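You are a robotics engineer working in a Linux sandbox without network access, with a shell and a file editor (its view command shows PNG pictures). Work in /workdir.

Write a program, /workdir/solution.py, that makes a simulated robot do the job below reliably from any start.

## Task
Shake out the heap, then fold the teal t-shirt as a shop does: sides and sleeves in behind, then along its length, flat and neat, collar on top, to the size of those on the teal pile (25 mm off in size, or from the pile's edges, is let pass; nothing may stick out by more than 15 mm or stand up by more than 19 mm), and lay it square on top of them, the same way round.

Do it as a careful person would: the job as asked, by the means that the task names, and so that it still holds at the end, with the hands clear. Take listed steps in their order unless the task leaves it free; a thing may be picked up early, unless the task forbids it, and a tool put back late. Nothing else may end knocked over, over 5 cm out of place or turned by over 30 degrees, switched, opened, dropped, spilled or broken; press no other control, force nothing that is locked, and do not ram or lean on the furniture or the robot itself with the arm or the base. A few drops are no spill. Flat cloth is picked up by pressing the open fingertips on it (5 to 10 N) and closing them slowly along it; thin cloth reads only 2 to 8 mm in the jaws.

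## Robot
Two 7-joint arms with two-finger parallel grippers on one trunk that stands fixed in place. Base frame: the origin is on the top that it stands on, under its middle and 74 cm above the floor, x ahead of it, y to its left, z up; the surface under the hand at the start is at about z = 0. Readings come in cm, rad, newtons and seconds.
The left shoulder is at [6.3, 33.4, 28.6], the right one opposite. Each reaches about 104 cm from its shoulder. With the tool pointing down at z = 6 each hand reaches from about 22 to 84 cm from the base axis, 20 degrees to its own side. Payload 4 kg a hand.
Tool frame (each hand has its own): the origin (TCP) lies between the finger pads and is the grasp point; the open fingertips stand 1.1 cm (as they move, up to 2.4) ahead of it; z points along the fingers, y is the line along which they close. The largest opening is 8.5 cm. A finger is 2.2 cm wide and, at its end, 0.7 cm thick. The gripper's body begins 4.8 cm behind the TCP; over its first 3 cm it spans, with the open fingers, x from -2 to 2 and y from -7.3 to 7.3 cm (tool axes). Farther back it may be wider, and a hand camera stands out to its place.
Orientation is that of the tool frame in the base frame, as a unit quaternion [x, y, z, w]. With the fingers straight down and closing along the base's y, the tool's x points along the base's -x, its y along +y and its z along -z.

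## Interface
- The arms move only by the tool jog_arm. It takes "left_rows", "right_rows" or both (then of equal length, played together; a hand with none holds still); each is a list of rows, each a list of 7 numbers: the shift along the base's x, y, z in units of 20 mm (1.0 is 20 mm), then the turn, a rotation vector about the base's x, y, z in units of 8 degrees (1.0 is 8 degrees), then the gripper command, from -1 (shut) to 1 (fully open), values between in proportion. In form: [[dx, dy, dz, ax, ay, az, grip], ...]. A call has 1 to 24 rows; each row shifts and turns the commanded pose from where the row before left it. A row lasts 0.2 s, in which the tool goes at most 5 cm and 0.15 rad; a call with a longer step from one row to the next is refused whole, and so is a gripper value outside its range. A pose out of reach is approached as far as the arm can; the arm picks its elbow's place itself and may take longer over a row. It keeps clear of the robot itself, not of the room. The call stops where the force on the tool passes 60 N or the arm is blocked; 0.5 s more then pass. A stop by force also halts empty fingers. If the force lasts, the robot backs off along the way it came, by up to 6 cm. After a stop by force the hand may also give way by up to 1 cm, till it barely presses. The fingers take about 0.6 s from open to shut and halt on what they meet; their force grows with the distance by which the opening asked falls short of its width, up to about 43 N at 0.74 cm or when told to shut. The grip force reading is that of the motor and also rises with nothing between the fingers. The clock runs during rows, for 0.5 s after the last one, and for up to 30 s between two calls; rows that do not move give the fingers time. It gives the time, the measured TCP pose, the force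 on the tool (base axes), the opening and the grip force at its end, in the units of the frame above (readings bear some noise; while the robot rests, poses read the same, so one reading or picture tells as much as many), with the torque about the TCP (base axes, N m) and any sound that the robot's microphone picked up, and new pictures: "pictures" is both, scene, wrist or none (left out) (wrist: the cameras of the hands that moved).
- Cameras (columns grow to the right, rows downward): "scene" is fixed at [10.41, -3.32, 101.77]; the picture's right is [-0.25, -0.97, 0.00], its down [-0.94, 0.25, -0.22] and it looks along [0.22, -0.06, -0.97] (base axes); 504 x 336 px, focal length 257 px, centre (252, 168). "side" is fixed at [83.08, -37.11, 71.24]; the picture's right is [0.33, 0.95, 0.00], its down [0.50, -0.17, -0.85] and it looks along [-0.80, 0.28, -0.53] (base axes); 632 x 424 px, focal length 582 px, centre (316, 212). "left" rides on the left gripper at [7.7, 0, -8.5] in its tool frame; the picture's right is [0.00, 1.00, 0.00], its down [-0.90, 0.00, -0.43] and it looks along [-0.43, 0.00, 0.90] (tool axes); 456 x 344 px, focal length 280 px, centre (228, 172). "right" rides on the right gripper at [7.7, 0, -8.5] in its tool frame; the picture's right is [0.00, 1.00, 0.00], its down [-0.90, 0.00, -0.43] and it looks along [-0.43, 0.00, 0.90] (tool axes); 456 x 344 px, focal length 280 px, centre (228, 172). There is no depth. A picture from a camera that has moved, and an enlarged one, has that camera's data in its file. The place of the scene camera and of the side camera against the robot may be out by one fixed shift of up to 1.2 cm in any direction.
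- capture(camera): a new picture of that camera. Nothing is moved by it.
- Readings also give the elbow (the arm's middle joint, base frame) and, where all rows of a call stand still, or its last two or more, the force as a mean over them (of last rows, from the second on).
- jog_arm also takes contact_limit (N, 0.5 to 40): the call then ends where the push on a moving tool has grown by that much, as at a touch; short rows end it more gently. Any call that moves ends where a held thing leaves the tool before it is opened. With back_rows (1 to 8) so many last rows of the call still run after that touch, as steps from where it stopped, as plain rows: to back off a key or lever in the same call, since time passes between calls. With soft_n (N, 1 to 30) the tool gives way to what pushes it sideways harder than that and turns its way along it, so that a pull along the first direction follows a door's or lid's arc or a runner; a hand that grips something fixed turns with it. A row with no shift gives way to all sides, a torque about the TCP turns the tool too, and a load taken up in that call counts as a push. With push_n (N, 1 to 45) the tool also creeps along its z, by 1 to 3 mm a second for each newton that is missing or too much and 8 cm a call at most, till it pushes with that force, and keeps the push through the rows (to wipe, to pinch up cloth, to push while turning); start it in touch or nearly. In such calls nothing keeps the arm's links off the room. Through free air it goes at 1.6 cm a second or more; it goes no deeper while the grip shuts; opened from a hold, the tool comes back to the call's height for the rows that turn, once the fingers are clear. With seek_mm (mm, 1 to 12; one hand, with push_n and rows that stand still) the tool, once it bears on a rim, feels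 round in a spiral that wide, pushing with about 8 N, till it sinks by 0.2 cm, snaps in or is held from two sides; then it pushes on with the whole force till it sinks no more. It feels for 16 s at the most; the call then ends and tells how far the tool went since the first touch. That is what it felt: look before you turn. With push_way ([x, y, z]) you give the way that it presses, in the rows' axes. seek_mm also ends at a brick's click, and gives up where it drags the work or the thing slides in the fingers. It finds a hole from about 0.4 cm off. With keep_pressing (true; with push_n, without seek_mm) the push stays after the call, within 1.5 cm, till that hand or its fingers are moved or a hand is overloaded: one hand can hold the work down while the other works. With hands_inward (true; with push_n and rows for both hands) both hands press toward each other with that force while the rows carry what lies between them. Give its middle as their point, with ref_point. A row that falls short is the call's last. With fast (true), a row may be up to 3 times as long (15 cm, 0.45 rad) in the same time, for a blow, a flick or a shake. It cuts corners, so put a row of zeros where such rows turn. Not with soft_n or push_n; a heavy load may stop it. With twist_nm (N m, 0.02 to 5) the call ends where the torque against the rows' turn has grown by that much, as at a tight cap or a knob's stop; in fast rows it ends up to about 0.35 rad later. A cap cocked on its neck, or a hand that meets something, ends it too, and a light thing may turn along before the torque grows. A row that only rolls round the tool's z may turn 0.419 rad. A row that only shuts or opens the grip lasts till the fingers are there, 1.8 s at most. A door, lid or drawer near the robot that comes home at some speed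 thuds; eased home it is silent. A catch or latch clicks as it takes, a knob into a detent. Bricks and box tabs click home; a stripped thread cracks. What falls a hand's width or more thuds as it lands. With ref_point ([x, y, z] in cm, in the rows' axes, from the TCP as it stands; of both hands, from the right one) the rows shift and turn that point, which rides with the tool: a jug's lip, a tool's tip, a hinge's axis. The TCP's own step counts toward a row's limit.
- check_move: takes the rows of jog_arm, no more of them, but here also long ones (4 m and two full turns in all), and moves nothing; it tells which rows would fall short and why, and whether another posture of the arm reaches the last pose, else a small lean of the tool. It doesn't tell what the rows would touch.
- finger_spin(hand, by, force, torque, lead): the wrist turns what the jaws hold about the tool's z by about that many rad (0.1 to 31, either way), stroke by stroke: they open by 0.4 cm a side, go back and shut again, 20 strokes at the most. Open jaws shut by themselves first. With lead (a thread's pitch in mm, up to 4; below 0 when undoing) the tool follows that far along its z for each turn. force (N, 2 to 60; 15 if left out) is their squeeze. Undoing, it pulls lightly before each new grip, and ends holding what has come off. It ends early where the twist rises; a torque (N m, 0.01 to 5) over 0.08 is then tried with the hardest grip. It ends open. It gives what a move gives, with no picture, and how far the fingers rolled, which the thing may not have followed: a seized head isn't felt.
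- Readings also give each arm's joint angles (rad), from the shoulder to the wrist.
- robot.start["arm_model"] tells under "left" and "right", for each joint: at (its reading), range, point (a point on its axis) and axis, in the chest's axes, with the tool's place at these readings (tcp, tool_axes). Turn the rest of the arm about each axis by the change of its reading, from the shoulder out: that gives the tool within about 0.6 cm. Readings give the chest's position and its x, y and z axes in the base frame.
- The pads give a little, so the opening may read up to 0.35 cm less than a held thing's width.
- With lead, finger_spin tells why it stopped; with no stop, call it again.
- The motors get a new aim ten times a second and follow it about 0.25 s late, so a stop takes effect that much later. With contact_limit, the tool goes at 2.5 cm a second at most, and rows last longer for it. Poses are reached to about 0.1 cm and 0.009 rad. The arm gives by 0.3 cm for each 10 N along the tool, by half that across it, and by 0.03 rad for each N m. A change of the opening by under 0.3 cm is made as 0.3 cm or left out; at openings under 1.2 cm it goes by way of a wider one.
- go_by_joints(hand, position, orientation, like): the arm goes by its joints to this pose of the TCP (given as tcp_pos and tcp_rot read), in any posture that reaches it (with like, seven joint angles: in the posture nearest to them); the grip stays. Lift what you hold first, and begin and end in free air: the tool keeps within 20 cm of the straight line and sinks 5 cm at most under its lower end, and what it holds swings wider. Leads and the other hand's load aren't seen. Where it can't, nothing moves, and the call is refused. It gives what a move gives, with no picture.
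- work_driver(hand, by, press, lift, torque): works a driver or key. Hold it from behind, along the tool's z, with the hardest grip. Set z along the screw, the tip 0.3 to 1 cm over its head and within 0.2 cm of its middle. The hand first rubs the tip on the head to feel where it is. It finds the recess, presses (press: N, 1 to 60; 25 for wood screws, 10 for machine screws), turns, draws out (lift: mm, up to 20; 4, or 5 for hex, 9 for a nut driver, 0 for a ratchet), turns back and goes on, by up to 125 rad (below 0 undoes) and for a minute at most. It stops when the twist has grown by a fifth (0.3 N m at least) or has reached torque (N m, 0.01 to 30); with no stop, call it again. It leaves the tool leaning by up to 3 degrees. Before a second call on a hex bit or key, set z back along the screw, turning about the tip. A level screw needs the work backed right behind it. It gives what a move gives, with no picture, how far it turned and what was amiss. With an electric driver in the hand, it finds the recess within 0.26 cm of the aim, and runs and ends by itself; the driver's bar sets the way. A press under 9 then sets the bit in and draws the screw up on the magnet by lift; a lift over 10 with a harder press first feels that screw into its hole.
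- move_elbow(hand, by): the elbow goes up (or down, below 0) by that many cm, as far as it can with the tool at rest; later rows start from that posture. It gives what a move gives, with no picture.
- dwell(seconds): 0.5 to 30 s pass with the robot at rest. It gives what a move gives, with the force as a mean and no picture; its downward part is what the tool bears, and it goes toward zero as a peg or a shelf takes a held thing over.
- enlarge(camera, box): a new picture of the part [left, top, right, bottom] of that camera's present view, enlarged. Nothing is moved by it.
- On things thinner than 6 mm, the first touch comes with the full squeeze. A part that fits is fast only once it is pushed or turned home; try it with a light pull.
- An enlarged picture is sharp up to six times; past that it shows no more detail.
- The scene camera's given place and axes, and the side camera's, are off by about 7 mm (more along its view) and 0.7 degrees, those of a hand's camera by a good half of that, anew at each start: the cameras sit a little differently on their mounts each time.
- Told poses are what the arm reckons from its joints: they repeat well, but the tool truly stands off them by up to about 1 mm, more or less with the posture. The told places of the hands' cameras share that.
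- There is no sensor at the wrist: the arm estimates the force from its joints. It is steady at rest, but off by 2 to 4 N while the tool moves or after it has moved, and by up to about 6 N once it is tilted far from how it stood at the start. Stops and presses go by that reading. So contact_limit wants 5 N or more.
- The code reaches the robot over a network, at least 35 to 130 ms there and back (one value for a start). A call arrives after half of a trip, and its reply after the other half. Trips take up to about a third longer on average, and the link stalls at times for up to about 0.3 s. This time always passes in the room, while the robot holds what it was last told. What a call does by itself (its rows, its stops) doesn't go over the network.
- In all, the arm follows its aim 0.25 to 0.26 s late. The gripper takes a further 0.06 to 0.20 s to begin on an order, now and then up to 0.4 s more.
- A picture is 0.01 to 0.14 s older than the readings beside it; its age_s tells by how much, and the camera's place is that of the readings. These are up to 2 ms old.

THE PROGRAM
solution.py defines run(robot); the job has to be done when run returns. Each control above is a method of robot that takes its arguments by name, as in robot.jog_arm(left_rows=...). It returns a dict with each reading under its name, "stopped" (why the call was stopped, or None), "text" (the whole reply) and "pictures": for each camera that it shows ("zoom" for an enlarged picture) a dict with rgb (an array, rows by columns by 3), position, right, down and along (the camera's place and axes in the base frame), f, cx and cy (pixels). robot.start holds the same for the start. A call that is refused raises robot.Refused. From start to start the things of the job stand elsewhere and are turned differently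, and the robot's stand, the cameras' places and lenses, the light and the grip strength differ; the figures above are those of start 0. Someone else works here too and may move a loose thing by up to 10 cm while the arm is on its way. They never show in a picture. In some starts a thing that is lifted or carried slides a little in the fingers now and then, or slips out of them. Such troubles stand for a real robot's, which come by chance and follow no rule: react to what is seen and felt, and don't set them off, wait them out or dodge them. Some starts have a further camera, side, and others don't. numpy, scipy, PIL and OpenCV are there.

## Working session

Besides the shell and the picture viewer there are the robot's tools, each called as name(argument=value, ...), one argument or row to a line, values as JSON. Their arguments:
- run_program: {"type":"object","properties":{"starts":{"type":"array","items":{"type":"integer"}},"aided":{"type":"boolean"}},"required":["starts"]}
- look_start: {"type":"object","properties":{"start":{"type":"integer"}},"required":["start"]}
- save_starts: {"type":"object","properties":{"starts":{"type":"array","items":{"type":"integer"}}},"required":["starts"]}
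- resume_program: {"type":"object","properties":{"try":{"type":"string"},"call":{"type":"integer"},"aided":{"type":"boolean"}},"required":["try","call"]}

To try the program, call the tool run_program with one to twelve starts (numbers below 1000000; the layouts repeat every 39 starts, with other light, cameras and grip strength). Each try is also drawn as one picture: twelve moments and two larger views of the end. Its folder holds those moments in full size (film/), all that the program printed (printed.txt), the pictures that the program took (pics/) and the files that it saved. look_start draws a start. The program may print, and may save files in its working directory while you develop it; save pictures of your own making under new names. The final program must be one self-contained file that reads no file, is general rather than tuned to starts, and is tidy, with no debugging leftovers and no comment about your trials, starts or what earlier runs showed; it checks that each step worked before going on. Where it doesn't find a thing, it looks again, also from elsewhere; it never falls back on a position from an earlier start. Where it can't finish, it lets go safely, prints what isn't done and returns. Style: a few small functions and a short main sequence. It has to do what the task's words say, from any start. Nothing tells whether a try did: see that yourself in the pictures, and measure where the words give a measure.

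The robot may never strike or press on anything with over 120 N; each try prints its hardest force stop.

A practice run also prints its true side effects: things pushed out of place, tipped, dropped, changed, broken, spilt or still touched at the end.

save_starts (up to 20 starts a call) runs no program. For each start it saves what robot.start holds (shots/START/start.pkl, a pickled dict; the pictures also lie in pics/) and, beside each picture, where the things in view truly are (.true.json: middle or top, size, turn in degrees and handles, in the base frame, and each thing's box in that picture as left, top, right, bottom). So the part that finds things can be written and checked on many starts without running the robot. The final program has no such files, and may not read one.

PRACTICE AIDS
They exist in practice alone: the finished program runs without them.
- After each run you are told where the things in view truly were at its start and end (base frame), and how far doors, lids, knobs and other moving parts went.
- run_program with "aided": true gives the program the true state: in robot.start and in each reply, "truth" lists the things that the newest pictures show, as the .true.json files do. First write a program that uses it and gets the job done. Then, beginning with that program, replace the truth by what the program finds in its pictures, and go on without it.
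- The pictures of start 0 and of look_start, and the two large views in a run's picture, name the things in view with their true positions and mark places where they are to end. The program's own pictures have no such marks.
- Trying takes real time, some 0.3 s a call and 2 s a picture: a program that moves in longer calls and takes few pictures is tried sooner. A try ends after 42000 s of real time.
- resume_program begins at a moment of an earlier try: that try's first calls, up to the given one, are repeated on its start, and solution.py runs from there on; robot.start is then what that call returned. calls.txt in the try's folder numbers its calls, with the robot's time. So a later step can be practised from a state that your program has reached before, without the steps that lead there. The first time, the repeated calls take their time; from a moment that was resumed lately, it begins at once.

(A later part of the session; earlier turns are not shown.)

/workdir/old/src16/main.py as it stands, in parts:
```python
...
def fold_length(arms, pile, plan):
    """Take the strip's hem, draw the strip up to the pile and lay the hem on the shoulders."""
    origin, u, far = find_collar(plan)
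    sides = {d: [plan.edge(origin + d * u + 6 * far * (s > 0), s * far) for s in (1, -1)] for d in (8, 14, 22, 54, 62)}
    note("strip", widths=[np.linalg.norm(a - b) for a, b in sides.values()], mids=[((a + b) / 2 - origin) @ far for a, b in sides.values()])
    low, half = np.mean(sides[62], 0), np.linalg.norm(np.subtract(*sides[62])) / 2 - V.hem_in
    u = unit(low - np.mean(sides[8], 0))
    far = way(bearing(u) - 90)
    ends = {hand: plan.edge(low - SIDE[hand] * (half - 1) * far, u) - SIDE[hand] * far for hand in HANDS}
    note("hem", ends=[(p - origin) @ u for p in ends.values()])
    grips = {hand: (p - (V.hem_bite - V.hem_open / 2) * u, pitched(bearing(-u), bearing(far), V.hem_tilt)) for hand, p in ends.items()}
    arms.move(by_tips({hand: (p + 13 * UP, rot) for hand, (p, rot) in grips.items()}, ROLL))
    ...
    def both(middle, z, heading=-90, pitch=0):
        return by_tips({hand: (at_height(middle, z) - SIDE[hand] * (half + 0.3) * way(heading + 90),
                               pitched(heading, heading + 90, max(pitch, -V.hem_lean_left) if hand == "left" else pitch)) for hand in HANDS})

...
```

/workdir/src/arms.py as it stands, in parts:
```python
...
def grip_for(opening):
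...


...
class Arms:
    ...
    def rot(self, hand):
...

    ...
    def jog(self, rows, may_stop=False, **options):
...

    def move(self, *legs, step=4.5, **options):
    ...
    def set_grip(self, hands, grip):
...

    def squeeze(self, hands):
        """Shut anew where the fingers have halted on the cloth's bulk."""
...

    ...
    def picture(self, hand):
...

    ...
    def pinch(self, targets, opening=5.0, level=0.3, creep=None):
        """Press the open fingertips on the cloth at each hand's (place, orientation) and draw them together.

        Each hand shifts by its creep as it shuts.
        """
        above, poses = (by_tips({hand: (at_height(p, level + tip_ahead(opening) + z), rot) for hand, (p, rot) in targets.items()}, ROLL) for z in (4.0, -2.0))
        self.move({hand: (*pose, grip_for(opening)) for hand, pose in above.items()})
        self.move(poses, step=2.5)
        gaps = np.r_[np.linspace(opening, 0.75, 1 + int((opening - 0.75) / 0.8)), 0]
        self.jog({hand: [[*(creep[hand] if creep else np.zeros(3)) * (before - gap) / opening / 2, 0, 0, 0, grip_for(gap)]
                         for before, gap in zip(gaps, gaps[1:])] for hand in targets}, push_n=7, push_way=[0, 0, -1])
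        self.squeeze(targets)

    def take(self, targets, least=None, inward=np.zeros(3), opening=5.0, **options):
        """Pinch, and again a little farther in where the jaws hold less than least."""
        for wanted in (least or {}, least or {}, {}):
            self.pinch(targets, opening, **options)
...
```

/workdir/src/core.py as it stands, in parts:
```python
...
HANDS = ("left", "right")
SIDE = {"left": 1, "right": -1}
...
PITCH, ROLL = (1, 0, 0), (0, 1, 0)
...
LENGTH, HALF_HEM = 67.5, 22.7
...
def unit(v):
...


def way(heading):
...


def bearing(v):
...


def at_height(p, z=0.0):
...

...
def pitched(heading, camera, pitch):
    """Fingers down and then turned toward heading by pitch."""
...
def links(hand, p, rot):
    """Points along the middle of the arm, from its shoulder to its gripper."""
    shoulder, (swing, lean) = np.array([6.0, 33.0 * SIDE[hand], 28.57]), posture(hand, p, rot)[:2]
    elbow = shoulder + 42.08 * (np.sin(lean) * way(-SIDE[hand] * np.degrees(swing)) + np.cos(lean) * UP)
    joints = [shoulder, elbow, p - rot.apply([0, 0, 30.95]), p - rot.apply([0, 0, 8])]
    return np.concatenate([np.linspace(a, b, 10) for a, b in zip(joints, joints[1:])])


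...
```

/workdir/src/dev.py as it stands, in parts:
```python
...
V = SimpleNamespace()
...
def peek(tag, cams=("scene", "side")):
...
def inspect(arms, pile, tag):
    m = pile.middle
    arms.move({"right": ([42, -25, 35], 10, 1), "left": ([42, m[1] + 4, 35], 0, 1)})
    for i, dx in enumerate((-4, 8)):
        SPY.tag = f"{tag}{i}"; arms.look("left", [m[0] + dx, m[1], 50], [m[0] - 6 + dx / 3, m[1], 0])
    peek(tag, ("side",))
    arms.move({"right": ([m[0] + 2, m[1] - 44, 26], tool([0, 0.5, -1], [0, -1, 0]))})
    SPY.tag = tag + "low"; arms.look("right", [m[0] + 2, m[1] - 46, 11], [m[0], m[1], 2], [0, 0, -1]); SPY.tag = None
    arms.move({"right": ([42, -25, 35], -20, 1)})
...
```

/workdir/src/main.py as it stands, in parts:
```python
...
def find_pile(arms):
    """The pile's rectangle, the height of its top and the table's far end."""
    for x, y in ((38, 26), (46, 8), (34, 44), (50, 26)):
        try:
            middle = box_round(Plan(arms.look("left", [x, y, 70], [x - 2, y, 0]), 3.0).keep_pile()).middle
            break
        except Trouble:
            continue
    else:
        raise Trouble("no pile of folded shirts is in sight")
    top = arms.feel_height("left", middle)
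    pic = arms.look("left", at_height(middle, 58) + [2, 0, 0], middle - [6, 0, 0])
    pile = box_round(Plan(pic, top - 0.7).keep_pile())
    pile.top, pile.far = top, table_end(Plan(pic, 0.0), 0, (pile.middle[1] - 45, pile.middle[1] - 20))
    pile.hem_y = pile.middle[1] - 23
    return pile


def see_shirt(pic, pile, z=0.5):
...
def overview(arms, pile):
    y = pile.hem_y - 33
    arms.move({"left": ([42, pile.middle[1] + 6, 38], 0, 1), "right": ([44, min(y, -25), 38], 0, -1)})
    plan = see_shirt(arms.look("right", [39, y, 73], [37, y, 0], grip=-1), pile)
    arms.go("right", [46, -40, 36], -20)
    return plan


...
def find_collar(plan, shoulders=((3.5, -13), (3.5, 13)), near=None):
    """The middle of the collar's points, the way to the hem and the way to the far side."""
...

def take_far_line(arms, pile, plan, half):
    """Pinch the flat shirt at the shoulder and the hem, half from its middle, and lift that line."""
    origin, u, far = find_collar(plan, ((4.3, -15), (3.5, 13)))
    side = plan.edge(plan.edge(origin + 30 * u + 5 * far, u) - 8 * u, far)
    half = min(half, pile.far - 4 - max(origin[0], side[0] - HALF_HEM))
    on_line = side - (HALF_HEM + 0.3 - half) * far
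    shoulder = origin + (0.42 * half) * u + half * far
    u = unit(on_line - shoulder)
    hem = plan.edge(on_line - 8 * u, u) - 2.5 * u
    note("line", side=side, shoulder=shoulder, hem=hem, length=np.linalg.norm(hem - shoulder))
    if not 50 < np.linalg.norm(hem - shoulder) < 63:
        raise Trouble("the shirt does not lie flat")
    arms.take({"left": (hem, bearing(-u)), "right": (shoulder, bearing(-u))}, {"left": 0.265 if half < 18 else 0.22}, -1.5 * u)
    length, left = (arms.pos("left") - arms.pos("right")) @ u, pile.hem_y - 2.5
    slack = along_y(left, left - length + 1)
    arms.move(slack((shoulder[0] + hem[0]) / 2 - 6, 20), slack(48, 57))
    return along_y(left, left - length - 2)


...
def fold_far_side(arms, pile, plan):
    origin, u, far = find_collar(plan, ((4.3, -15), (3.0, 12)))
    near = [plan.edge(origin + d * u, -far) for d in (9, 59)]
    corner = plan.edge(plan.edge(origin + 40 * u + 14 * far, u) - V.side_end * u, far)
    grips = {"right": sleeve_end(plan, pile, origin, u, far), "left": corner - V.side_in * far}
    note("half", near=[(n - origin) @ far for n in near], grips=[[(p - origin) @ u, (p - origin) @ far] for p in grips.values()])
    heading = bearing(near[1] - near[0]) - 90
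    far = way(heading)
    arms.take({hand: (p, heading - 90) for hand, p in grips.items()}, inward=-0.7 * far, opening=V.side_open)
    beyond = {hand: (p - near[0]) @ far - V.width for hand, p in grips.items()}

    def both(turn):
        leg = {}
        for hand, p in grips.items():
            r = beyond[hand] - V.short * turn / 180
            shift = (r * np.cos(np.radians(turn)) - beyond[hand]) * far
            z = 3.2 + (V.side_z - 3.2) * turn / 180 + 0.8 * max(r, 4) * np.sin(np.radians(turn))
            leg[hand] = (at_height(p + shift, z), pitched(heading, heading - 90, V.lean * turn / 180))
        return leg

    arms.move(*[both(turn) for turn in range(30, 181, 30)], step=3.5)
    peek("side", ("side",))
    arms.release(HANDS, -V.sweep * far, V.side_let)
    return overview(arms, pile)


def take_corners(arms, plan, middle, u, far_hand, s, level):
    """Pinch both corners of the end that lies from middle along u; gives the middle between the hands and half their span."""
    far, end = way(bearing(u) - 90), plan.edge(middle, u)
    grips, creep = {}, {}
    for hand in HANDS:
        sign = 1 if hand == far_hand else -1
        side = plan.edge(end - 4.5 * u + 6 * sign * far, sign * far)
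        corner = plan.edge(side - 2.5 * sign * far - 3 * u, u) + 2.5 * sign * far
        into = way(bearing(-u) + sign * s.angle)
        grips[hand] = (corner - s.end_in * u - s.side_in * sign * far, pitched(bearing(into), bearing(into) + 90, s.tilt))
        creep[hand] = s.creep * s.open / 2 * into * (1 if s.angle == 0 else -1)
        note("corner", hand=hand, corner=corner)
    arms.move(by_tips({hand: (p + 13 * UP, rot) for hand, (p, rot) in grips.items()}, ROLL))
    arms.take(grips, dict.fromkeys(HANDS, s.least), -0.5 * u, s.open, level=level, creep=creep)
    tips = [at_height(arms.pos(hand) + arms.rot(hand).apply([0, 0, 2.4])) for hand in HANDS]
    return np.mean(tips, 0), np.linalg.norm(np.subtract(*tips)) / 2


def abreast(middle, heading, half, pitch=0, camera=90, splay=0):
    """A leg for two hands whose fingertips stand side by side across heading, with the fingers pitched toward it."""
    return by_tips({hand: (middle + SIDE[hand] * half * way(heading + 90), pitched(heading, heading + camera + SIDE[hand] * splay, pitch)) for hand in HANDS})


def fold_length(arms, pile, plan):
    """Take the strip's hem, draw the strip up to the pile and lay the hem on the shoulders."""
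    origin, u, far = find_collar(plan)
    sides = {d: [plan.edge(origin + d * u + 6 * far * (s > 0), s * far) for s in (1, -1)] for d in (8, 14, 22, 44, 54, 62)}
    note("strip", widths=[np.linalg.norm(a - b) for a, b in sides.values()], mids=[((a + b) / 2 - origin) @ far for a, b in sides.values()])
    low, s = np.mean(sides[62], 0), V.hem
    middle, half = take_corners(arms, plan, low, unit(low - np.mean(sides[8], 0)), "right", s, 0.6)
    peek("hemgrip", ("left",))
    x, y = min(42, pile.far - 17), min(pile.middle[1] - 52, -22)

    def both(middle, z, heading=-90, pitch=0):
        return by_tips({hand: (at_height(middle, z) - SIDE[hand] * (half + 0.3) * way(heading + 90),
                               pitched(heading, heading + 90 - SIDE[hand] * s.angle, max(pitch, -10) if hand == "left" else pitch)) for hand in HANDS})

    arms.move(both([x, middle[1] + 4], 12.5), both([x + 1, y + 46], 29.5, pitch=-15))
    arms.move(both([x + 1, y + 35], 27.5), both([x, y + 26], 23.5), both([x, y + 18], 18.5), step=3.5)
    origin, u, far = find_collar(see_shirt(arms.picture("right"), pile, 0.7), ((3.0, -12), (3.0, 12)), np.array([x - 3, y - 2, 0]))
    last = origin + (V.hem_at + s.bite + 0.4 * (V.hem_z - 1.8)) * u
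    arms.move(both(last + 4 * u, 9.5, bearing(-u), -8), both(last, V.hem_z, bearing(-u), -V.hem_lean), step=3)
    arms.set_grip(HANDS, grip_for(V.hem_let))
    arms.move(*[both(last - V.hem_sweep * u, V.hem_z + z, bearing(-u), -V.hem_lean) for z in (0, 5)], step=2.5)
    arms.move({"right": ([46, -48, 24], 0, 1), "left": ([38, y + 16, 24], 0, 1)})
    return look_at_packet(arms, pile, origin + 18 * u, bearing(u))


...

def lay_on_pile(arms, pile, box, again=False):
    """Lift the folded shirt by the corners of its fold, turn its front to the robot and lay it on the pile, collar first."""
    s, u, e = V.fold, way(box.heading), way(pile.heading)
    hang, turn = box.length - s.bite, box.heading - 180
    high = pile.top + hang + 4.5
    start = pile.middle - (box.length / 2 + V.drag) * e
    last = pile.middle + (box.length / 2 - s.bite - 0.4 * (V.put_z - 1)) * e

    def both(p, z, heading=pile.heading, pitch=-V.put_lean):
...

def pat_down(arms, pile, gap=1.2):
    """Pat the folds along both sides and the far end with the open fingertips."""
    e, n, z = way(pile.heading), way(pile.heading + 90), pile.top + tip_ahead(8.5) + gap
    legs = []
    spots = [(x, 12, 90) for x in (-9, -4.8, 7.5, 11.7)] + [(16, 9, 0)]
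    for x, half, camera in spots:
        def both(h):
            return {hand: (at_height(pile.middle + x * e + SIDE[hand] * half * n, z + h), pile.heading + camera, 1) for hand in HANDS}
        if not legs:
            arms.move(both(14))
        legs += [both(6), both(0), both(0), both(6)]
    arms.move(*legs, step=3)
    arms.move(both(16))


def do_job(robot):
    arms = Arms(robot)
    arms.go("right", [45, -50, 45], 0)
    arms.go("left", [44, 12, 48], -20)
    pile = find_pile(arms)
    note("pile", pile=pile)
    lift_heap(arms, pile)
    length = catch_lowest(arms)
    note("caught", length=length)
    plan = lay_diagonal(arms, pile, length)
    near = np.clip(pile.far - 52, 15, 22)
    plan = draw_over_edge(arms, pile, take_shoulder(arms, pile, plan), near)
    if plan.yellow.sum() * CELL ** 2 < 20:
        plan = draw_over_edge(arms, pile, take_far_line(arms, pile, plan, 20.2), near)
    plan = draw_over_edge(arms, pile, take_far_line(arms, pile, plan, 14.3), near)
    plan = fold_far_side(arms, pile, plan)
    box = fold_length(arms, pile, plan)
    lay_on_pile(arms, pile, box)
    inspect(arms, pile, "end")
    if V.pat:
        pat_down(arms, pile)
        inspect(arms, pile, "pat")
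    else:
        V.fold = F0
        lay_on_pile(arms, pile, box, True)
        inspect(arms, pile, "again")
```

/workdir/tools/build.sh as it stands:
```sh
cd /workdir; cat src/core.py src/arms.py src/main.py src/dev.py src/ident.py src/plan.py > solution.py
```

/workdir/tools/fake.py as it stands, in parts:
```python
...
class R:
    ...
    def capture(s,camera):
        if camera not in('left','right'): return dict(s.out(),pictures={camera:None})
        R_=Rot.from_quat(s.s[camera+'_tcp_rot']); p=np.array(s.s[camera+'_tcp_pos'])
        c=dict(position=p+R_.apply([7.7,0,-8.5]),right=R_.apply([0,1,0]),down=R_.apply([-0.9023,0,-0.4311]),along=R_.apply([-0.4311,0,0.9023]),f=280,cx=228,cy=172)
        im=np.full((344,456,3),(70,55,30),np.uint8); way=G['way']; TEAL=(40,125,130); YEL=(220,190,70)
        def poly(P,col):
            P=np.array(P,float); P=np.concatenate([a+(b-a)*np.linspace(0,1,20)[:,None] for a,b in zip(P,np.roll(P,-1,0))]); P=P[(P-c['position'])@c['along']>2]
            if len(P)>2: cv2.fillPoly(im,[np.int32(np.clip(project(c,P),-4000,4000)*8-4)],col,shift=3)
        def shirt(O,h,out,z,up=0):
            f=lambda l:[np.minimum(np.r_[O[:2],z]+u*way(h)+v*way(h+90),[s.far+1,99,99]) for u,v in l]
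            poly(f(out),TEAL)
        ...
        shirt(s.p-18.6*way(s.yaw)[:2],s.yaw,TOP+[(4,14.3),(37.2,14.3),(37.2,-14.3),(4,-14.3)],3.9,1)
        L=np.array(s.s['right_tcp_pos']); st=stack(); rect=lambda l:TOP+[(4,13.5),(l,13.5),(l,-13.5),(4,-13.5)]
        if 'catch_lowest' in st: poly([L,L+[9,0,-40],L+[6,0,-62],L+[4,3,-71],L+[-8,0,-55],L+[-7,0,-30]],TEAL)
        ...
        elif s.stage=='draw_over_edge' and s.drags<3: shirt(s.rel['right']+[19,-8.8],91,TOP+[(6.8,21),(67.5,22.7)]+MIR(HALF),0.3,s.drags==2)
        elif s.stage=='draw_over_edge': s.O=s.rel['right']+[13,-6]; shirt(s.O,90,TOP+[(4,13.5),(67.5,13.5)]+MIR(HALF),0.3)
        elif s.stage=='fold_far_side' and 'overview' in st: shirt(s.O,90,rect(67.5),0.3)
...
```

```bash
cd /workdir; cp -r src old/src17; python - <<'EOF'
a=open('src/arms.py').read()
old=a[a.index("        gaps = np.r_[np.linspace(opening"):a.index("        self.squeeze(targets)")]
new='''        gaps = np.r_[np.linspace(opening, 0.75, 1 + int((opening - 0.75) / 0.8)), 0]
        rows = {hand: np.array([[*(creep[hand] if creep else np.zeros(3)) * (before - gap) / opening / 2, 0, 0, 0, grip_for(gap)]
                                for before, gap in zip(gaps, gaps[1:])]) for hand in targets}
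        while len(gaps) > 1:
            self.jog({hand: r[1 - len(gaps):] for hand, r in rows.items()}, may_stop=True, push_n=7, push_way=[0, 0, -1])
            widest = max(self.state[hand + "_width"] for hand in targets)
            gaps = gaps[1:][gaps[1:] < widest + 0.4] if self.state["stopped"] else []
'''
a=a.replace(old,new); open('src/arms.py','w').write(a)

m=open('src/main.py').read()
m=m.replace('''def take_far_line(arms, pile, plan, half):
    """Pinch the flat shirt at the shoulder and the hem, half from its middle, and lift that line."""''','''def take_far_line(arms, pile, plan, half, taper=0.0):
    """Pinch the flat shirt at the shoulder, half from its middle, and at the hem, nearer to it by taper, and lift that line."""''')
m=m.replace("on_line = side - (HALF_HEM + 0.3 - half) * far","on_line = side - (HALF_HEM + 0.3 - half + 0.9 * taper) * far")
m=m.replace("take_far_line(arms, pile, plan, 14.3)","take_far_line(arms, pile, plan, V.half, V.taper)")
m=m.replace("pile.hem_y = pile.middle[1] - 23","pile.hem_y = pile.middle[1] - 23 - np.clip(pile.middle[1] - 37, 0, 2)")
m=m.replace('''(p - near[0]) @ far - V.width for hand, p in grips.items()}''','''(p - near[0]) @ far - V.width + 2 * V.taper * ((p - origin) @ u - 6) / 59 for hand, p in grips.items()}''')
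m=m.replace('''    peek("side", ("side",))
''','').replace('''    peek("hemgrip", ("left",))
''','')
m=m.replace("for d in (8, 14, 22, 44, 54, 62)}","for d in (8, 14, 22, 54, 62)}")
old=m[m.index("    origin, u, far = find_collar(see_shirt(arms.picture(\"right\")"):m.index("    last = origin + (V.hem_at")]
new='''    origin = find_collar(see_shirt(arms.picture("right"), pile, 0.2), ((3.0, -12), (3.0, 12)), np.array([x - 3, y - 2, 0]))[0]
    u = unit([x + 2.5, y + 46, 0] - origin)
'''
m=m.replace(old,new)
m=m.replace("both([x + 1, y + 35], 27.5), both([x, y + 26], 23.5), both([x, y + 18], 18.5)","both([x, y + 35], 27.5, -93), both([x - 1, y + 26], 23.5, -95), both([x - 1, y + 18], 18.5, -95)")
old=m[m.index('def lay_on_pile('):m.index('def pat_down(')]
new='''def lay_on_pile(arms, pile, box):
    """Lift the folded shirt by the corners of its fold, turn its front to the robot and lay it on the pile, collar first."""
    s, u, e = V.fold, way(box.heading), way(pile.heading)
    arms.move({"left": (at_height(box.middle + 17 * u, 24) + [12, 0, 0], 0, 1)})
    middle, half = take_corners(arms, box.plan, box.middle, u, "left", s, 1.1)
    peek("foldgrip", ("left",))
    hang, turn = box.length + 2.5 - s.bite, box.heading - 180
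    high = pile.top + hang + 4.5
    start, last = pile.middle - V.start * e, pile.middle + (box.length / 2 + 2 - s.bite) * e

    def both(p, z, heading=pile.heading, pitch=-V.put_lean):
        return abreast(at_height(p, z), heading, half + V.taut, pitch, 90, s.angle)

    lifted = middle - 12 * u
    arms.move(both(middle - 1 * u, 12, turn, 0), both(middle - 7 * u, 26, turn, 0), both(lifted, high - 3, 0.8 * turn, 0),
              both([0.7 * lifted[0] + 0.3 * start[0], 0.6 * lifted[1] + 0.4 * start[1]], high, 0.3 * turn, -8), both(start - [0, 2, 0], high), both(start, high), step=V.carry)
    peek("over", ("scene",))
    arms.move(*[both(start + ahead * e, pile.top + hang - down) for ahead, down in ((2, 0), (7.5, 6.5), (15.5, 13.5))],
              both(last - 9 * e, pile.top + 11.5), both(last - 3 * e, pile.top + V.put_z + 3), both(last, pile.top + V.put_z), step=2.8)
    peek("put", ("left",))
    arms.set_grip(HANDS, grip_for(V.put_open))
    arms.move(*[both(last + V.put_sweep * e, pile.top + V.put_z + z) for z in (0, 6)], both(last - 4 * e, 24), step=2.5)


'''
m=m.replace(old,new)
m=m[:m.index("    if V.pat:")]+'''    pat_down(arms, pile)
    inspect(arms, pile, "pat")
'''
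m=m.replace("spots = [(x, 12, 90) for x in (-9, -4.8, 7.5, 11.7)] + [(16, 9, 0)]","spots = [(x, 11.7, 90) for x in (-7.5, -3.3, 7.5, 11.7)] + [(16.3, 8, 0)]")
open('src/main.py','w').write(m)
d=open('src/dev.py').read()
d=d.replace('''    peek(tag, ("side",))
''','''    if tag == "end": return
''')
open('src/dev.py','w').write(d)
EOF
cat > src/plan.py <<'EOF'
def spec(**k):
    s = SimpleNamespace(**{**dict(angle=0, open=5.0, end_in=2.5, side_in=2.5, tilt=8, creep=1, least=0.2), **k})
    vars(s).setdefault("bite", s.end_in + s.open / 2)
    return s
H4, H6, H7 = spec(open=4.0, end_in=1.2, side_in=2.0), spec(open=4.0, end_in=1.2, side_in=3.5), spec(open=4.6, end_in=1.3, side_in=2.7)
F3, F5, F6 = spec(open=6.0, end_in=1.0, side_in=3.5, least=0.45), spec(open=7.0, end_in=1.5, side_in=3.5, least=0.45), spec(open=6.0, end_in=1.0, side_in=5.0, least=0.45)
F7, F8 = spec(open=7.5, end_in=1.25, side_in=5.0, least=0.45), spec(open=7.0, end_in=0.5, side_in=2.8, least=0.45)
DEFAULT = dict(side_open=5.0, side_in=2.2, side_z=4.5, short=4.1, sweep=4.5, side_let=2.7, lean=25, half=13.7, taper=2.0, width=26.6, side_end=2.6,
               hem=H4, hem_at=2.3, hem_z=2.5, hem_lean=25, hem_sweep=5.0, hem_let=4.0,
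               fold=F3, taut=0.2, start=17.0, carry=3.5, put_lean=25, put_z=2.0, put_open=4.5, put_sweep=5.0)
PLAN = {0: dict(hem=H6, fold=F3, start=16.0), 19: dict(hem=H6, fold=F5, taper=1.3), 21: dict(hem=H7, fold=F6, start=15.0), 12: dict(hem=H4, fold=F7, put_sweep=6.0),
        2: dict(hem=H7, fold=F8, taper=1.3, start=18.5), 7: dict(hem=H4, fold=F5, taper=2.7, put_sweep=6.0), 25: dict(hem=H6, fold=F6, taper=1.3, carry=2.5), 8: dict(hem=H7, fold=F3, taper=2.7, taut=-0.5),
        6: dict(hem=H4, fold=F8, taut=0.7), 13: dict(hem=H6, fold=F7, taper=1.3, start=15.0, put_sweep=6.0), 23: dict(hem=H7, fold=F5, carry=4.5, put_sweep=6.0), 30: dict(hem=H4, fold=F3, taper=2.0, start=18.5)}
EOF
sed -i 's/\[(4,13.5),(67.5,13.5)\]/[(4,13.5),(67.5,11.8)]/; s/rect=lambda l:TOP+\[(4,13.5),(l,13.5),(l,-13.5),(4,-13.5)\]/rect=lambda l:TOP+[(4,13.5),(l,13.6-l*0.028),(l,-13.6+l*0.028),(4,-13.5)]/' tools/fake.py
sh tools/build.sh; python tools/fake.py 0 19 21 12 2 7 25 8 6 13 23 30 2>&1 | cut -c1-200; grep -E "^##" /tmp/dry/log.txt | tail -12 | cut -c1-200
```

```text
start 0 time 259 lay_on_pile
    ('fold_length/take_corners', 'arms') (1.56, [[19.0, -2.0, 15.0], [36.0, -2.0, 15.0], 40, 38])
    ('fold_length/take_corners/take', 'arms') (1.56, [[19.0, -4.0, 3.0], [36.0, -4.0, 3.0], 40, 38])
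    ('fold_length', 'arms') (1.37, [[25.0, -24.0, 5.0], [42.0, -28.0, 5.0], 40, 39])
    ('fold_length/set_grip', 'arms') (1.37, [[25.0, -24.0, 5.0], [42.0, -28.0, 5.0], 40, 39])
    ('lay_on_pile', 'arms') (2.27, [[41.0, -0.0, 45.0], [26.0, -10.0, 45.0], 39, 40])
    ('lay_on_pile', 'q2 left') (-0.35, [21.0, 32.0, 47.0])
    ('pat_down', 'arms') (2.01, [[53.0, 32.0, 13.0], [53.0, 16.0, 13.0], 42, 43])
start 19 time 265 lay_on_pile
    ('fold_length/take_corners', 'arms') (1.56, [[19.0, 12.0, 15.0], [36.0, 12.0, 15.0], 40, 38])
    ('fold_length/take_corners/take', 'arms') (1.72, [[20.0, 12.0, 12.0], [37.0, 12.0, 12.0], 40, 39])
    ('fold_length', 'arms') (1.37, [[26.0, -23.0, 5.0], [43.0, -27.0, 5.0], 40, 39])
    ('fold_length/set_grip', 'arms') (2.64, [[27.0, -18.0, 5.0], [44.0, -22.0, 5.0], 40, 39])
    ('lay_on_pile', 'arms') (2.0, [[42.0, 8.0, 44.0], [28.0, -3.0, 44.0], 39, 40])
    ('lay_on_pile', 'pole right') (2.89, [24.0, 28.0, 46.0])
start 21 time 260 lay_on_pile
    ('lay_on_pile/take_corners', 'arms') (2.16, [[48.0, -1.0, 16.0], [33.0, -3.0, 16.0], 38, 40])
    ('lay_on_pile/take_corners/take', 'arms') (1.49, [[48.0, -1.0, 3.0], [32.0, 1.0, 3.0], 38, 40])
    ('lay_on_pile', 'arms') (-0.09, [[41.0, -3.0, 46.0], [30.0, -12.0, 46.0], 39, 40])
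    ('lay_on_pile/set_grip', 'arms') (1.23, [[57.0, 27.0, 9.0], [55.0, 11.0, 9.0], 39, 40])
    ('pat_down', 'arms') (1.99, [[56.0, 27.0, 13.0], [55.0, 11.0, 13.0], 42, 43])
start 12 time 262 lay_on_pile
    ('lay_on_pile/take_corners', 'arms') (2.44, [[49.0, 9.0, 16.0], [34.0, 7.0, 16.0], 38, 40])
    ('lay_on_pile/take_corners/take', 'arms') (1.52, [[48.0, 4.0, 3.0], [32.0, 6.0, 3.0], 39, 40])
    ('lay_on_pile', 'arms') (0.05, [[42.0, 6.0, 45.0], [30.0, -3.0, 45.0], 39, 40])
    ('lay_on_pile', 'q2 left') (-0.27, [23.0, 35.0, 46.0])
    ('pat_down', 'arms') (3.0, [[56.0, 39.0, 13.0], [57.0, 23.0, 13.0], 42, 43])
start 2 time 267 lay_on_pile
    ('fold_length/take_corners/take', 'arms') (2.42, [[19.0, 11.0, 9.0], [38.0, 12.0, 9.0], 40, 39])
    ('fold_length', 'arms') (2.9, [[26.0, -23.0, 5.0], [44.0, -27.0, 5.0], 40, 39])
start 7 time 265 lay_on_pile
    ('lay_on_pile', 'arms') (2.21, [[44.0, 4.0, 44.0], [30.0, -6.0, 44.0], 39, 40])
start 25 time 264 lay_on_pile
    ('fold_length/take_corners', 'arms') (1.56, [[19.0, 9.0, 15.0], [36.0, 9.0, 15.0], 40, 38])
    ('fold_length/take_corners/take', 'arms') (1.83, [[20.0, 9.0, 12.0], [36.0, 9.0, 12.0], 40, 39])
    ('fold_length', 'arms') (1.37, [[26.0, -23.0, 5.0], [43.0, -27.0, 5.0], 40, 39])
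    ('fold_length/set_grip', 'arms') (2.64, [[27.0, -18.0, 5.0], [44.0, -22.0, 5.0], 40, 39])
    ('lay_on_pile/take_corners', 'arms') (2.36, [[47.0, 10.0, 16.0], [32.0, 7.0, 16.0], 38, 40])
    ('lay_on_pile/take_corners/take', 'arms') (1.42, [[47.0, 9.0, 3.0], [31.0, 11.0, 3.0], 39, 40])
    ('lay_on_pile', 'arms') (-0.12, [[40.0, 9.0, 46.0], [30.0, -1.0, 46.0], 39, 40])
start 8 time 267 lay_on_pile
    ('fold_length', 'arms') (2.9, [[26.0, -23.0, 10.0], [44.0, -27.0, 10.0], 40, 39])
    ('lay_on_pile', 'arms') (1.01, [[43.0, 9.0, 46.0], [31.0, -1.0, 46.0], 38, 40])
start 6 time 270 lay_on_pile
start 13 time 263 lay_on_pile
    ('fold_length/take_corners', 'arms') (2.71, [[25.0, -4.0, 15.0], [42.0, -4.0, 15.0], 40, 39])
    ('fold_length/take_corners/take', 'arms') (1.56, [[25.0, -4.0, 3.0], [41.0, -4.0, 3.0], 40, 38])
    ('fold_length', 'arms') (1.36, [[27.0, -26.0, 5.0], [44.0, -30.0, 5.0], 40, 39])
    ('fold_length/set_grip', 'arms') (1.36, [[27.0, -26.0, 5.0], [44.0, -30.0, 5.0], 40, 39])
    ('lay_on_pile/take_corners', 'arms') (2.4, [[48.0, 1.0, 16.0], [32.0, -0.0, 16.0], 38, 40])
    ('lay_on_pile/take_corners/take', 'arms') (1.71, [[48.0, 1.0, 3.0], [32.0, 3.0, 3.0], 39, 40])
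    ('lay_on_pile', 'arms') (-0.08, [[42.0, -2.0, 45.0], [31.0, -11.0, 45.0], 39, 40])
start 23 time 261 lay_on_pile
    ('fold_length', 'arms') (2.9, [[27.0, -28.0, 5.0], [45.0, -32.0, 5.0], 40, 39])
    ('fold_length/set_grip', 'arms') (2.9, [[27.0, -28.0, 5.0], [45.0, -32.0, 5.0], 40, 39])
    ('lay_on_pile', 'arms') (2.61, [[44.0, -3.0, 45.0], [31.0, -14.0, 45.0], 39, 40])
    ('pat_down', 'arms') (2.83, [[66.0, 29.0, 7.0], [67.0, 13.0, 7.0], 42, 43])
start 30 time 263 lay_on_pile
    ('lay_on_pile', 'arms') (2.16, [[45.0, 5.0, 45.0], [30.0, -4.0, 45.0], 39, 40])
## collar neck=[33.1, -60.8, 0.0] heading=90.07 score=0.97 yellow=0.0
## strip widths=[27.4, 26.8, 26.5, 24.4, 23.8] mids=[-0.1, -0.0, 0.1, -0.0, -0.0]
## corner hand=left corner=[21.1, 4.7, 0.0]
## corner hand=right corner=[44.9, 4.7, 0.0]
## took widths=[40.0, 40.0] forces=[30.0, 30.0]
## collar neck=[36.1, -23.5, 0.0] heading=82.19 score=0.98 yellow=0.0
## packet box={middle=[38.5, -7.3, 0.0] heading=81.87 length=36.49 width=27.11}
## corner hand=left corner=[53.6, 8.9, 0.0]
## corner hand=right corner=[28.3, 12.6, 0.0]
## took widths=[40.0, 40.0] forces=[30.0, 30.0]
## took widths=[40.0, 40.0] forces=[30.0, 30.0]
## took widths=[40.0, 40.0] forces=[30.0, 30.0]
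```

```bash
cd /workdir; python - <<'EOF'
c=open('src/core.py').read()
c=c.replace('''    """Points along the middle of the arm, from its shoulder to its gripper."""''','''    """Points along the middle of the arm, from its shoulder to its gripper and toward its camera."""''')
c=c.replace("p - rot.apply([0, 0, 30.95]), p - rot.apply([0, 0, 8])]","p - rot.apply([0, 0, 30.95]), p - rot.apply([0, 0, 8]), p + rot.apply([4, 0, -9])]")
open('src/core.py','w').write(c)
m=open('src/main.py').read()
m=m.replace('''([42, pile.middle[1] + 6, 38], 0, 1)''','''([42, pile.middle[1] + 6, 38], -50, 1)''')
m=m.replace("pitched(bearing(into), bearing(into) + 90, s.tilt))","pitched(bearing(into), bearing(into) + (-90 if hand == \"left\" != far_hand else 90), s.tilt))")
m=m.replace("heading + 90 - SIDE[hand] * s.angle, max(pitch","heading - 90 * SIDE[hand], max(pitch")
m=m.replace('''"left": ([38, y + 16, 24], 0, 1)})''','''"left": ([38, y + 16, 24], -70, 1)})''')
m=m.replace("[(16.3, 8, 0)]","[(16.3, 9, 0)]")
open('src/main.py','w').write(m)
p=open('src/plan.py').read()
p=p.replace("F3, F5, F6 = spec(open=6.0, end_in=1.0, side_in=3.5, least=0.45), spec(open=7.0, end_in=1.5, side_in=3.5, least=0.45), spec(open=6.0, end_in=1.0, side_in=5.0, least=0.45)","F3, F5, F6 = spec(open=6.0, end_in=1.0, side_in=3.3, least=0.45), spec(open=7.0, end_in=1.5, side_in=3.3, least=0.45), spec(open=6.0, end_in=1.5, side_in=4.2, least=0.45)")
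p=p.replace("spec(open=7.5, end_in=1.25, side_in=5.0","spec(open=7.5, end_in=1.25, side_in=4.2")
open('src/plan.py','w').write(p)
EOF
sh tools/build.sh; python tools/fake.py 0 19 21 12 2 7 25 8 6 13 23 30 2>&1 | cut -c1-200
```

```text
start 0 time 264 lay_on_pile
    ('lay_on_pile', 'arms') (2.55, [[41.0, -0.0, 45.0], [26.0, -10.0, 45.0], 39, 40])
    ('lay_on_pile', 'q2 left') (-0.35, [21.0, 32.0, 47.0])
start 19 time 270 lay_on_pile
    ('fold_length/take_corners/take', 'lim left') (-0.09, ([20.0, 12.0, 5.0], [0.7, 0.5, 0.0, 2.4, -0.7, 0.4, -3.1]))
    ('lay_on_pile', 'arms') (2.36, [[42.0, 8.0, 44.0], [28.0, -3.0, 44.0], 39, 40])
start 21 time 264 lay_on_pile
    ('lay_on_pile', 'arms') (2.61, [[42.0, -2.0, 45.0], [30.0, -13.0, 45.0], 39, 40])
start 12 time 267 lay_on_pile
    ('lay_on_pile', 'arms') (2.2, [[42.0, 7.0, 45.0], [30.0, -4.0, 45.0], 39, 40])
    ('lay_on_pile', 'q2 left') (-0.25, [23.0, 37.0, 46.0])
    ('lay_on_pile', 'pole right') (2.07, [23.0, 21.0, 46.0])
start 2 time 271 lay_on_pile
    ('fold_length/take_corners/take', 'lim left') (-0.08, ([20.0, 11.0, 5.0], [0.7, 0.5, 0.0, 2.4, -0.7, 0.4, 3.1]))
start 7 time 269 lay_on_pile
    ('lay_on_pile', 'arms') (2.67, [[44.0, 4.0, 44.0], [30.0, -6.0, 44.0], 39, 40])
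start 25 time 268 lay_on_pile
    ('fold_length/take_corners/take', 'lim left') (-0.08, ([20.0, 8.0, 3.0], [0.8, 0.6, 0.0, 2.4, -0.8, 0.3, 3.1]))
    ('lay_on_pile', 'arms') (1.89, [[42.0, 7.0, 45.0], [29.0, -3.0, 45.0], 39, 40])
    ('lay_on_pile', 'pole right') (2.56, [24.0, 26.0, 46.0])
start 8 time 271 lay_on_pile
    ('lay_on_pile', 'arms') (2.39, [[43.0, 9.0, 46.0], [31.0, -1.0, 46.0], 39, 40])
start 6 time 274 lay_on_pile
    ('fold_length/take_corners/take', 'lim left') (-0.09, ([24.0, 10.0, 3.0], [0.7, 0.5, 0.0, 2.4, -0.8, 0.3, -3.1]))
start 13 time 269 lay_on_pile
    ('lay_on_pile', 'arms') (2.47, [[43.0, -1.0, 45.0], [31.0, -12.0, 45.0], 39, 40])
start 23 time 267 lay_on_pile
    ('lay_on_pile', 'arms') (2.97, [[44.0, -2.0, 45.0], [30.0, -14.0, 45.0], 39, 40])
start 30 time 268 lay_on_pile
    ('lay_on_pile', 'arms') (2.7, [[45.0, 5.0, 45.0], [30.0, -4.0, 45.0], 39, 40])
```

```bash
cd /workdir; python - <<'EOF'
m=open('src/main.py').read()
m=m.replace("bearing(into) + (-90 if hand == \"left\" != far_hand else 90), s.tilt))","bearing(into) + 90, s.tilt))")
m=m.replace("heading - 90 * SIDE[hand], max(pitch","heading + 90, max(pitch")
m=m.replace('''"left": ([38, y + 16, 24], -70, 1)})''','''"left": ([38, y + 16, 24], 0, 1)})''')
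old=m[m.index("    lifted = middle - 12 * u"):m.index('    peek("over", ("scene",))')]
new='''    lifted = middle - 12 * u
    carry = [both(lifted + (start - lifted) * [share ** 2, share, 0], high, turn + (pile.heading - turn) * turned, -V.put_lean * share ** 2)
             for share, turned in ((0, 0.25), (0.25, 0.5), (0.5, 0.75), (0.75, 1), (0.95, 1), (1, 1))]
    arms.move(both(middle - 1 * u, 12, turn, 0), both(middle - 7 * u, 26, turn, 0), *carry, step=V.carry)
'''
m=m.replace(old,new)
open('src/main.py','w').write(m)
p=open('src/plan.py').read()
p=p.replace("spec(open=4.0, end_in=1.2, side_in=3.5), spec(open=4.6, end_in=1.3, side_in=2.7)","spec(open=5.0, end_in=0.6, side_in=2.3), spec(open=4.6, end_in=1.3, side_in=2.2)")
open('src/plan.py','w').write(p)
EOF
sh tools/build.sh; python tools/fake.py 0 19 21 12 2 7 25 8 6 13 23 30 2>&1 | cut -c1-200; grep -E "lay_on_pile" /tmp/dry/log.txt | tail -8 | cut -c1-160
```

```text
start 0 time 260 lay_on_pile
    ('lay_on_pile', 'q2 left') (-0.35, [21.0, 34.0, 47.0])
start 19 time 266 lay_on_pile
start 21 time 260 lay_on_pile
start 12 time 263 lay_on_pile
    ('lay_on_pile', 'pole right') (2.06, [23.0, 21.0, 46.0])
start 2 time 268 lay_on_pile
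start 7 time 265 lay_on_pile
start 25 time 265 lay_on_pile
    ('lay_on_pile', 'pole right') (2.58, [24.0, 26.0, 46.0])
start 8 time 268 lay_on_pile
start 6 time 270 lay_on_pile
start 13 time 264 lay_on_pile
start 23 time 262 lay_on_pile
start 30 time 264 lay_on_pile
113 lay_on_pile/take_corners/take/pinch/move t=210.6 real=2 | [50.379, 7.66, 9.003] F[0.0, 0.0, 0.0] w8.0/30 | [31.336, 10.483, 9.016] F[0.0, 0.0, 0.0] w8.0/30 
114 lay_on_pile/take_corners/take/pinch/move t=211.7 real=2 | [50.13, 7.696, 3.015] F[0.0, 0.0, 0.0] w8.0/30 | [31.336, 10.483, 3.016] F[0.0, 0.0, 0.0] w8.0/30 
115 lay_on_pile/take_corners/take/pinch t=214.2 real=2 | [49.703, 4.727, 3.015] F[0.0, 0.0, 0.0] w0.4/30 | [30.909, 7.514, 3.016] F[0.0, 0.0, 0.0] w0.4/30 
117 lay_on_pile/move t=219.5 real=2 | [40.151, 24.343, 46.977] F[0.0, 0.0, 0.0] w0.4/30 | [31.648, 7.127, 46.953] F[0.0, 0.0, 0.0] w0.4/30 
118 lay_on_pile/move t=221.8 real=2 | [32.075, 42.361, 46.965] F[0.0, 0.0, 0.0] w0.4/30 | [28.687, 22.553, 46.884] F[0.0, 0.0, 0.0] w0.4/30 
120 lay_on_pile/move t=226.7 real=3 | [66.851, 36.721, 9.371] F[0.0, 0.0, 0.0] w0.4/30 | [62.165, 17.833, 9.358] F[0.0, 0.0, 0.0] w0.4/30 
122 lay_on_pile/set_grip t=227.4 real=3 | [66.851, 36.721, 9.371] F[0.0, 0.0, 0.0] w4.5/30 | [62.165, 17.833, 9.358] F[0.0, 0.0, 0.0] w4.5/30 
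123 lay_on_pile/move t=230.1 real=3 | [62.701, 37.643, 26.329] F[0.0, 0.0, 0.0] w4.5/30 | [57.877, 18.523, 26.097] F[0.0, 0.0, 0.0] w4.5/30 
```

```bash
cd /workdir; python - <<'EOF'
m=open('src/main.py').read()
m=m.replace("def abreast(middle, heading, half, pitch=0, camera=90, splay=0):","def abreast(middle, heading, half, pitch=0, about=PITCH):")
m=m.replace("pitched(heading, heading + camera + SIDE[hand] * splay, pitch)) for hand in HANDS})","pitched(heading, heading + 90, pitch)) for hand in HANDS}, about)")
m=m.replace("half + V.taut, pitch, 90, s.angle)","half + V.taut, pitch, PITCH if z < 20 else None)")
m=m.replace("both(middle - 7 * u, 26, turn, 0), *carry, step=V.carry)","both(middle - 7 * u, 26, turn, 0), step=3)\n    arms.move(*carry, step=V.carry)")
open('src/main.py','w').write(m)
EOF
sh tools/build.sh; python tools/fake.py 0 19 21 12 2 7 25 8 6 13 23 30 2>&1 | cut -c1-200; grep -E "lay_on_pile" /tmp/dry/log.txt | tail -8 | cut -c1-160
```

```text
start 0 time 260 lay_on_pile
    ('lay_on_pile', 'q2 left') (-0.35, [21.0, 34.0, 47.0])
start 19 time 266 lay_on_pile
start 21 time 260 lay_on_pile
start 12 time 263 lay_on_pile
    ('lay_on_pile', 'q2 left') (-0.26, [23.0, 38.0, 46.0])
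start 2 time 268 lay_on_pile
start 7 time 265 lay_on_pile
start 25 time 264 lay_on_pile
start 8 time 266 lay_on_pile
start 6 time 269 lay_on_pile
start 13 time 265 lay_on_pile
start 23 time 263 lay_on_pile
start 30 time 264 lay_on_pile
113 lay_on_pile/take_corners/take/pinch/move t=210.6 real=2 | [50.379, 7.66, 9.003] F[0.0, 0.0, 0.0] w8.0/30 | [31.336, 10.483, 9.016] F[0.0, 0.0, 0.0] w8.0/30 
114 lay_on_pile/take_corners/take/pinch/move t=211.7 real=2 | [50.13, 7.696, 3.015] F[0.0, 0.0, 0.0] w8.0/30 | [31.336, 10.483, 3.016] F[0.0, 0.0, 0.0] w8.0/30 
115 lay_on_pile/take_corners/take/pinch t=214.2 real=2 | [49.703, 4.727, 3.015] F[0.0, 0.0, 0.0] w0.4/30 | [30.909, 7.514, 3.016] F[0.0, 0.0, 0.0] w0.4/30 
117 lay_on_pile/move t=216.7 real=2 | [49.119, -2.549, 28.385] F[0.0, 0.0, 0.0] w0.4/30 | [29.173, 0.302, 28.35] F[0.0, 0.0, 0.0] w0.4/30 
118 lay_on_pile/move t=221.6 real=2 | [32.115, 42.005, 46.923] F[0.0, 0.0, 0.0] w0.4/30 | [29.342, 22.256, 46.666] F[0.0, 0.0, 0.0] w0.4/30 
120 lay_on_pile/move t=226.5 real=2 | [66.853, 36.723, 9.369] F[0.0, 0.0, 0.0] w0.4/30 | [62.168, 17.822, 9.356] F[0.0, 0.0, 0.0] w0.4/30 
122 lay_on_pile/set_grip t=227.2 real=2 | [66.853, 36.723, 9.369] F[0.0, 0.0, 0.0] w4.5/30 | [62.168, 17.822, 9.356] F[0.0, 0.0, 0.0] w4.5/30 
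123 lay_on_pile/move t=229.9 real=2 | [62.785, 37.295, 26.305] F[0.0, 0.0, 0.0] w4.5/30 | [59.106, 17.28, 26.157] F[0.0, 0.0, 0.0] w4.5/30 
```

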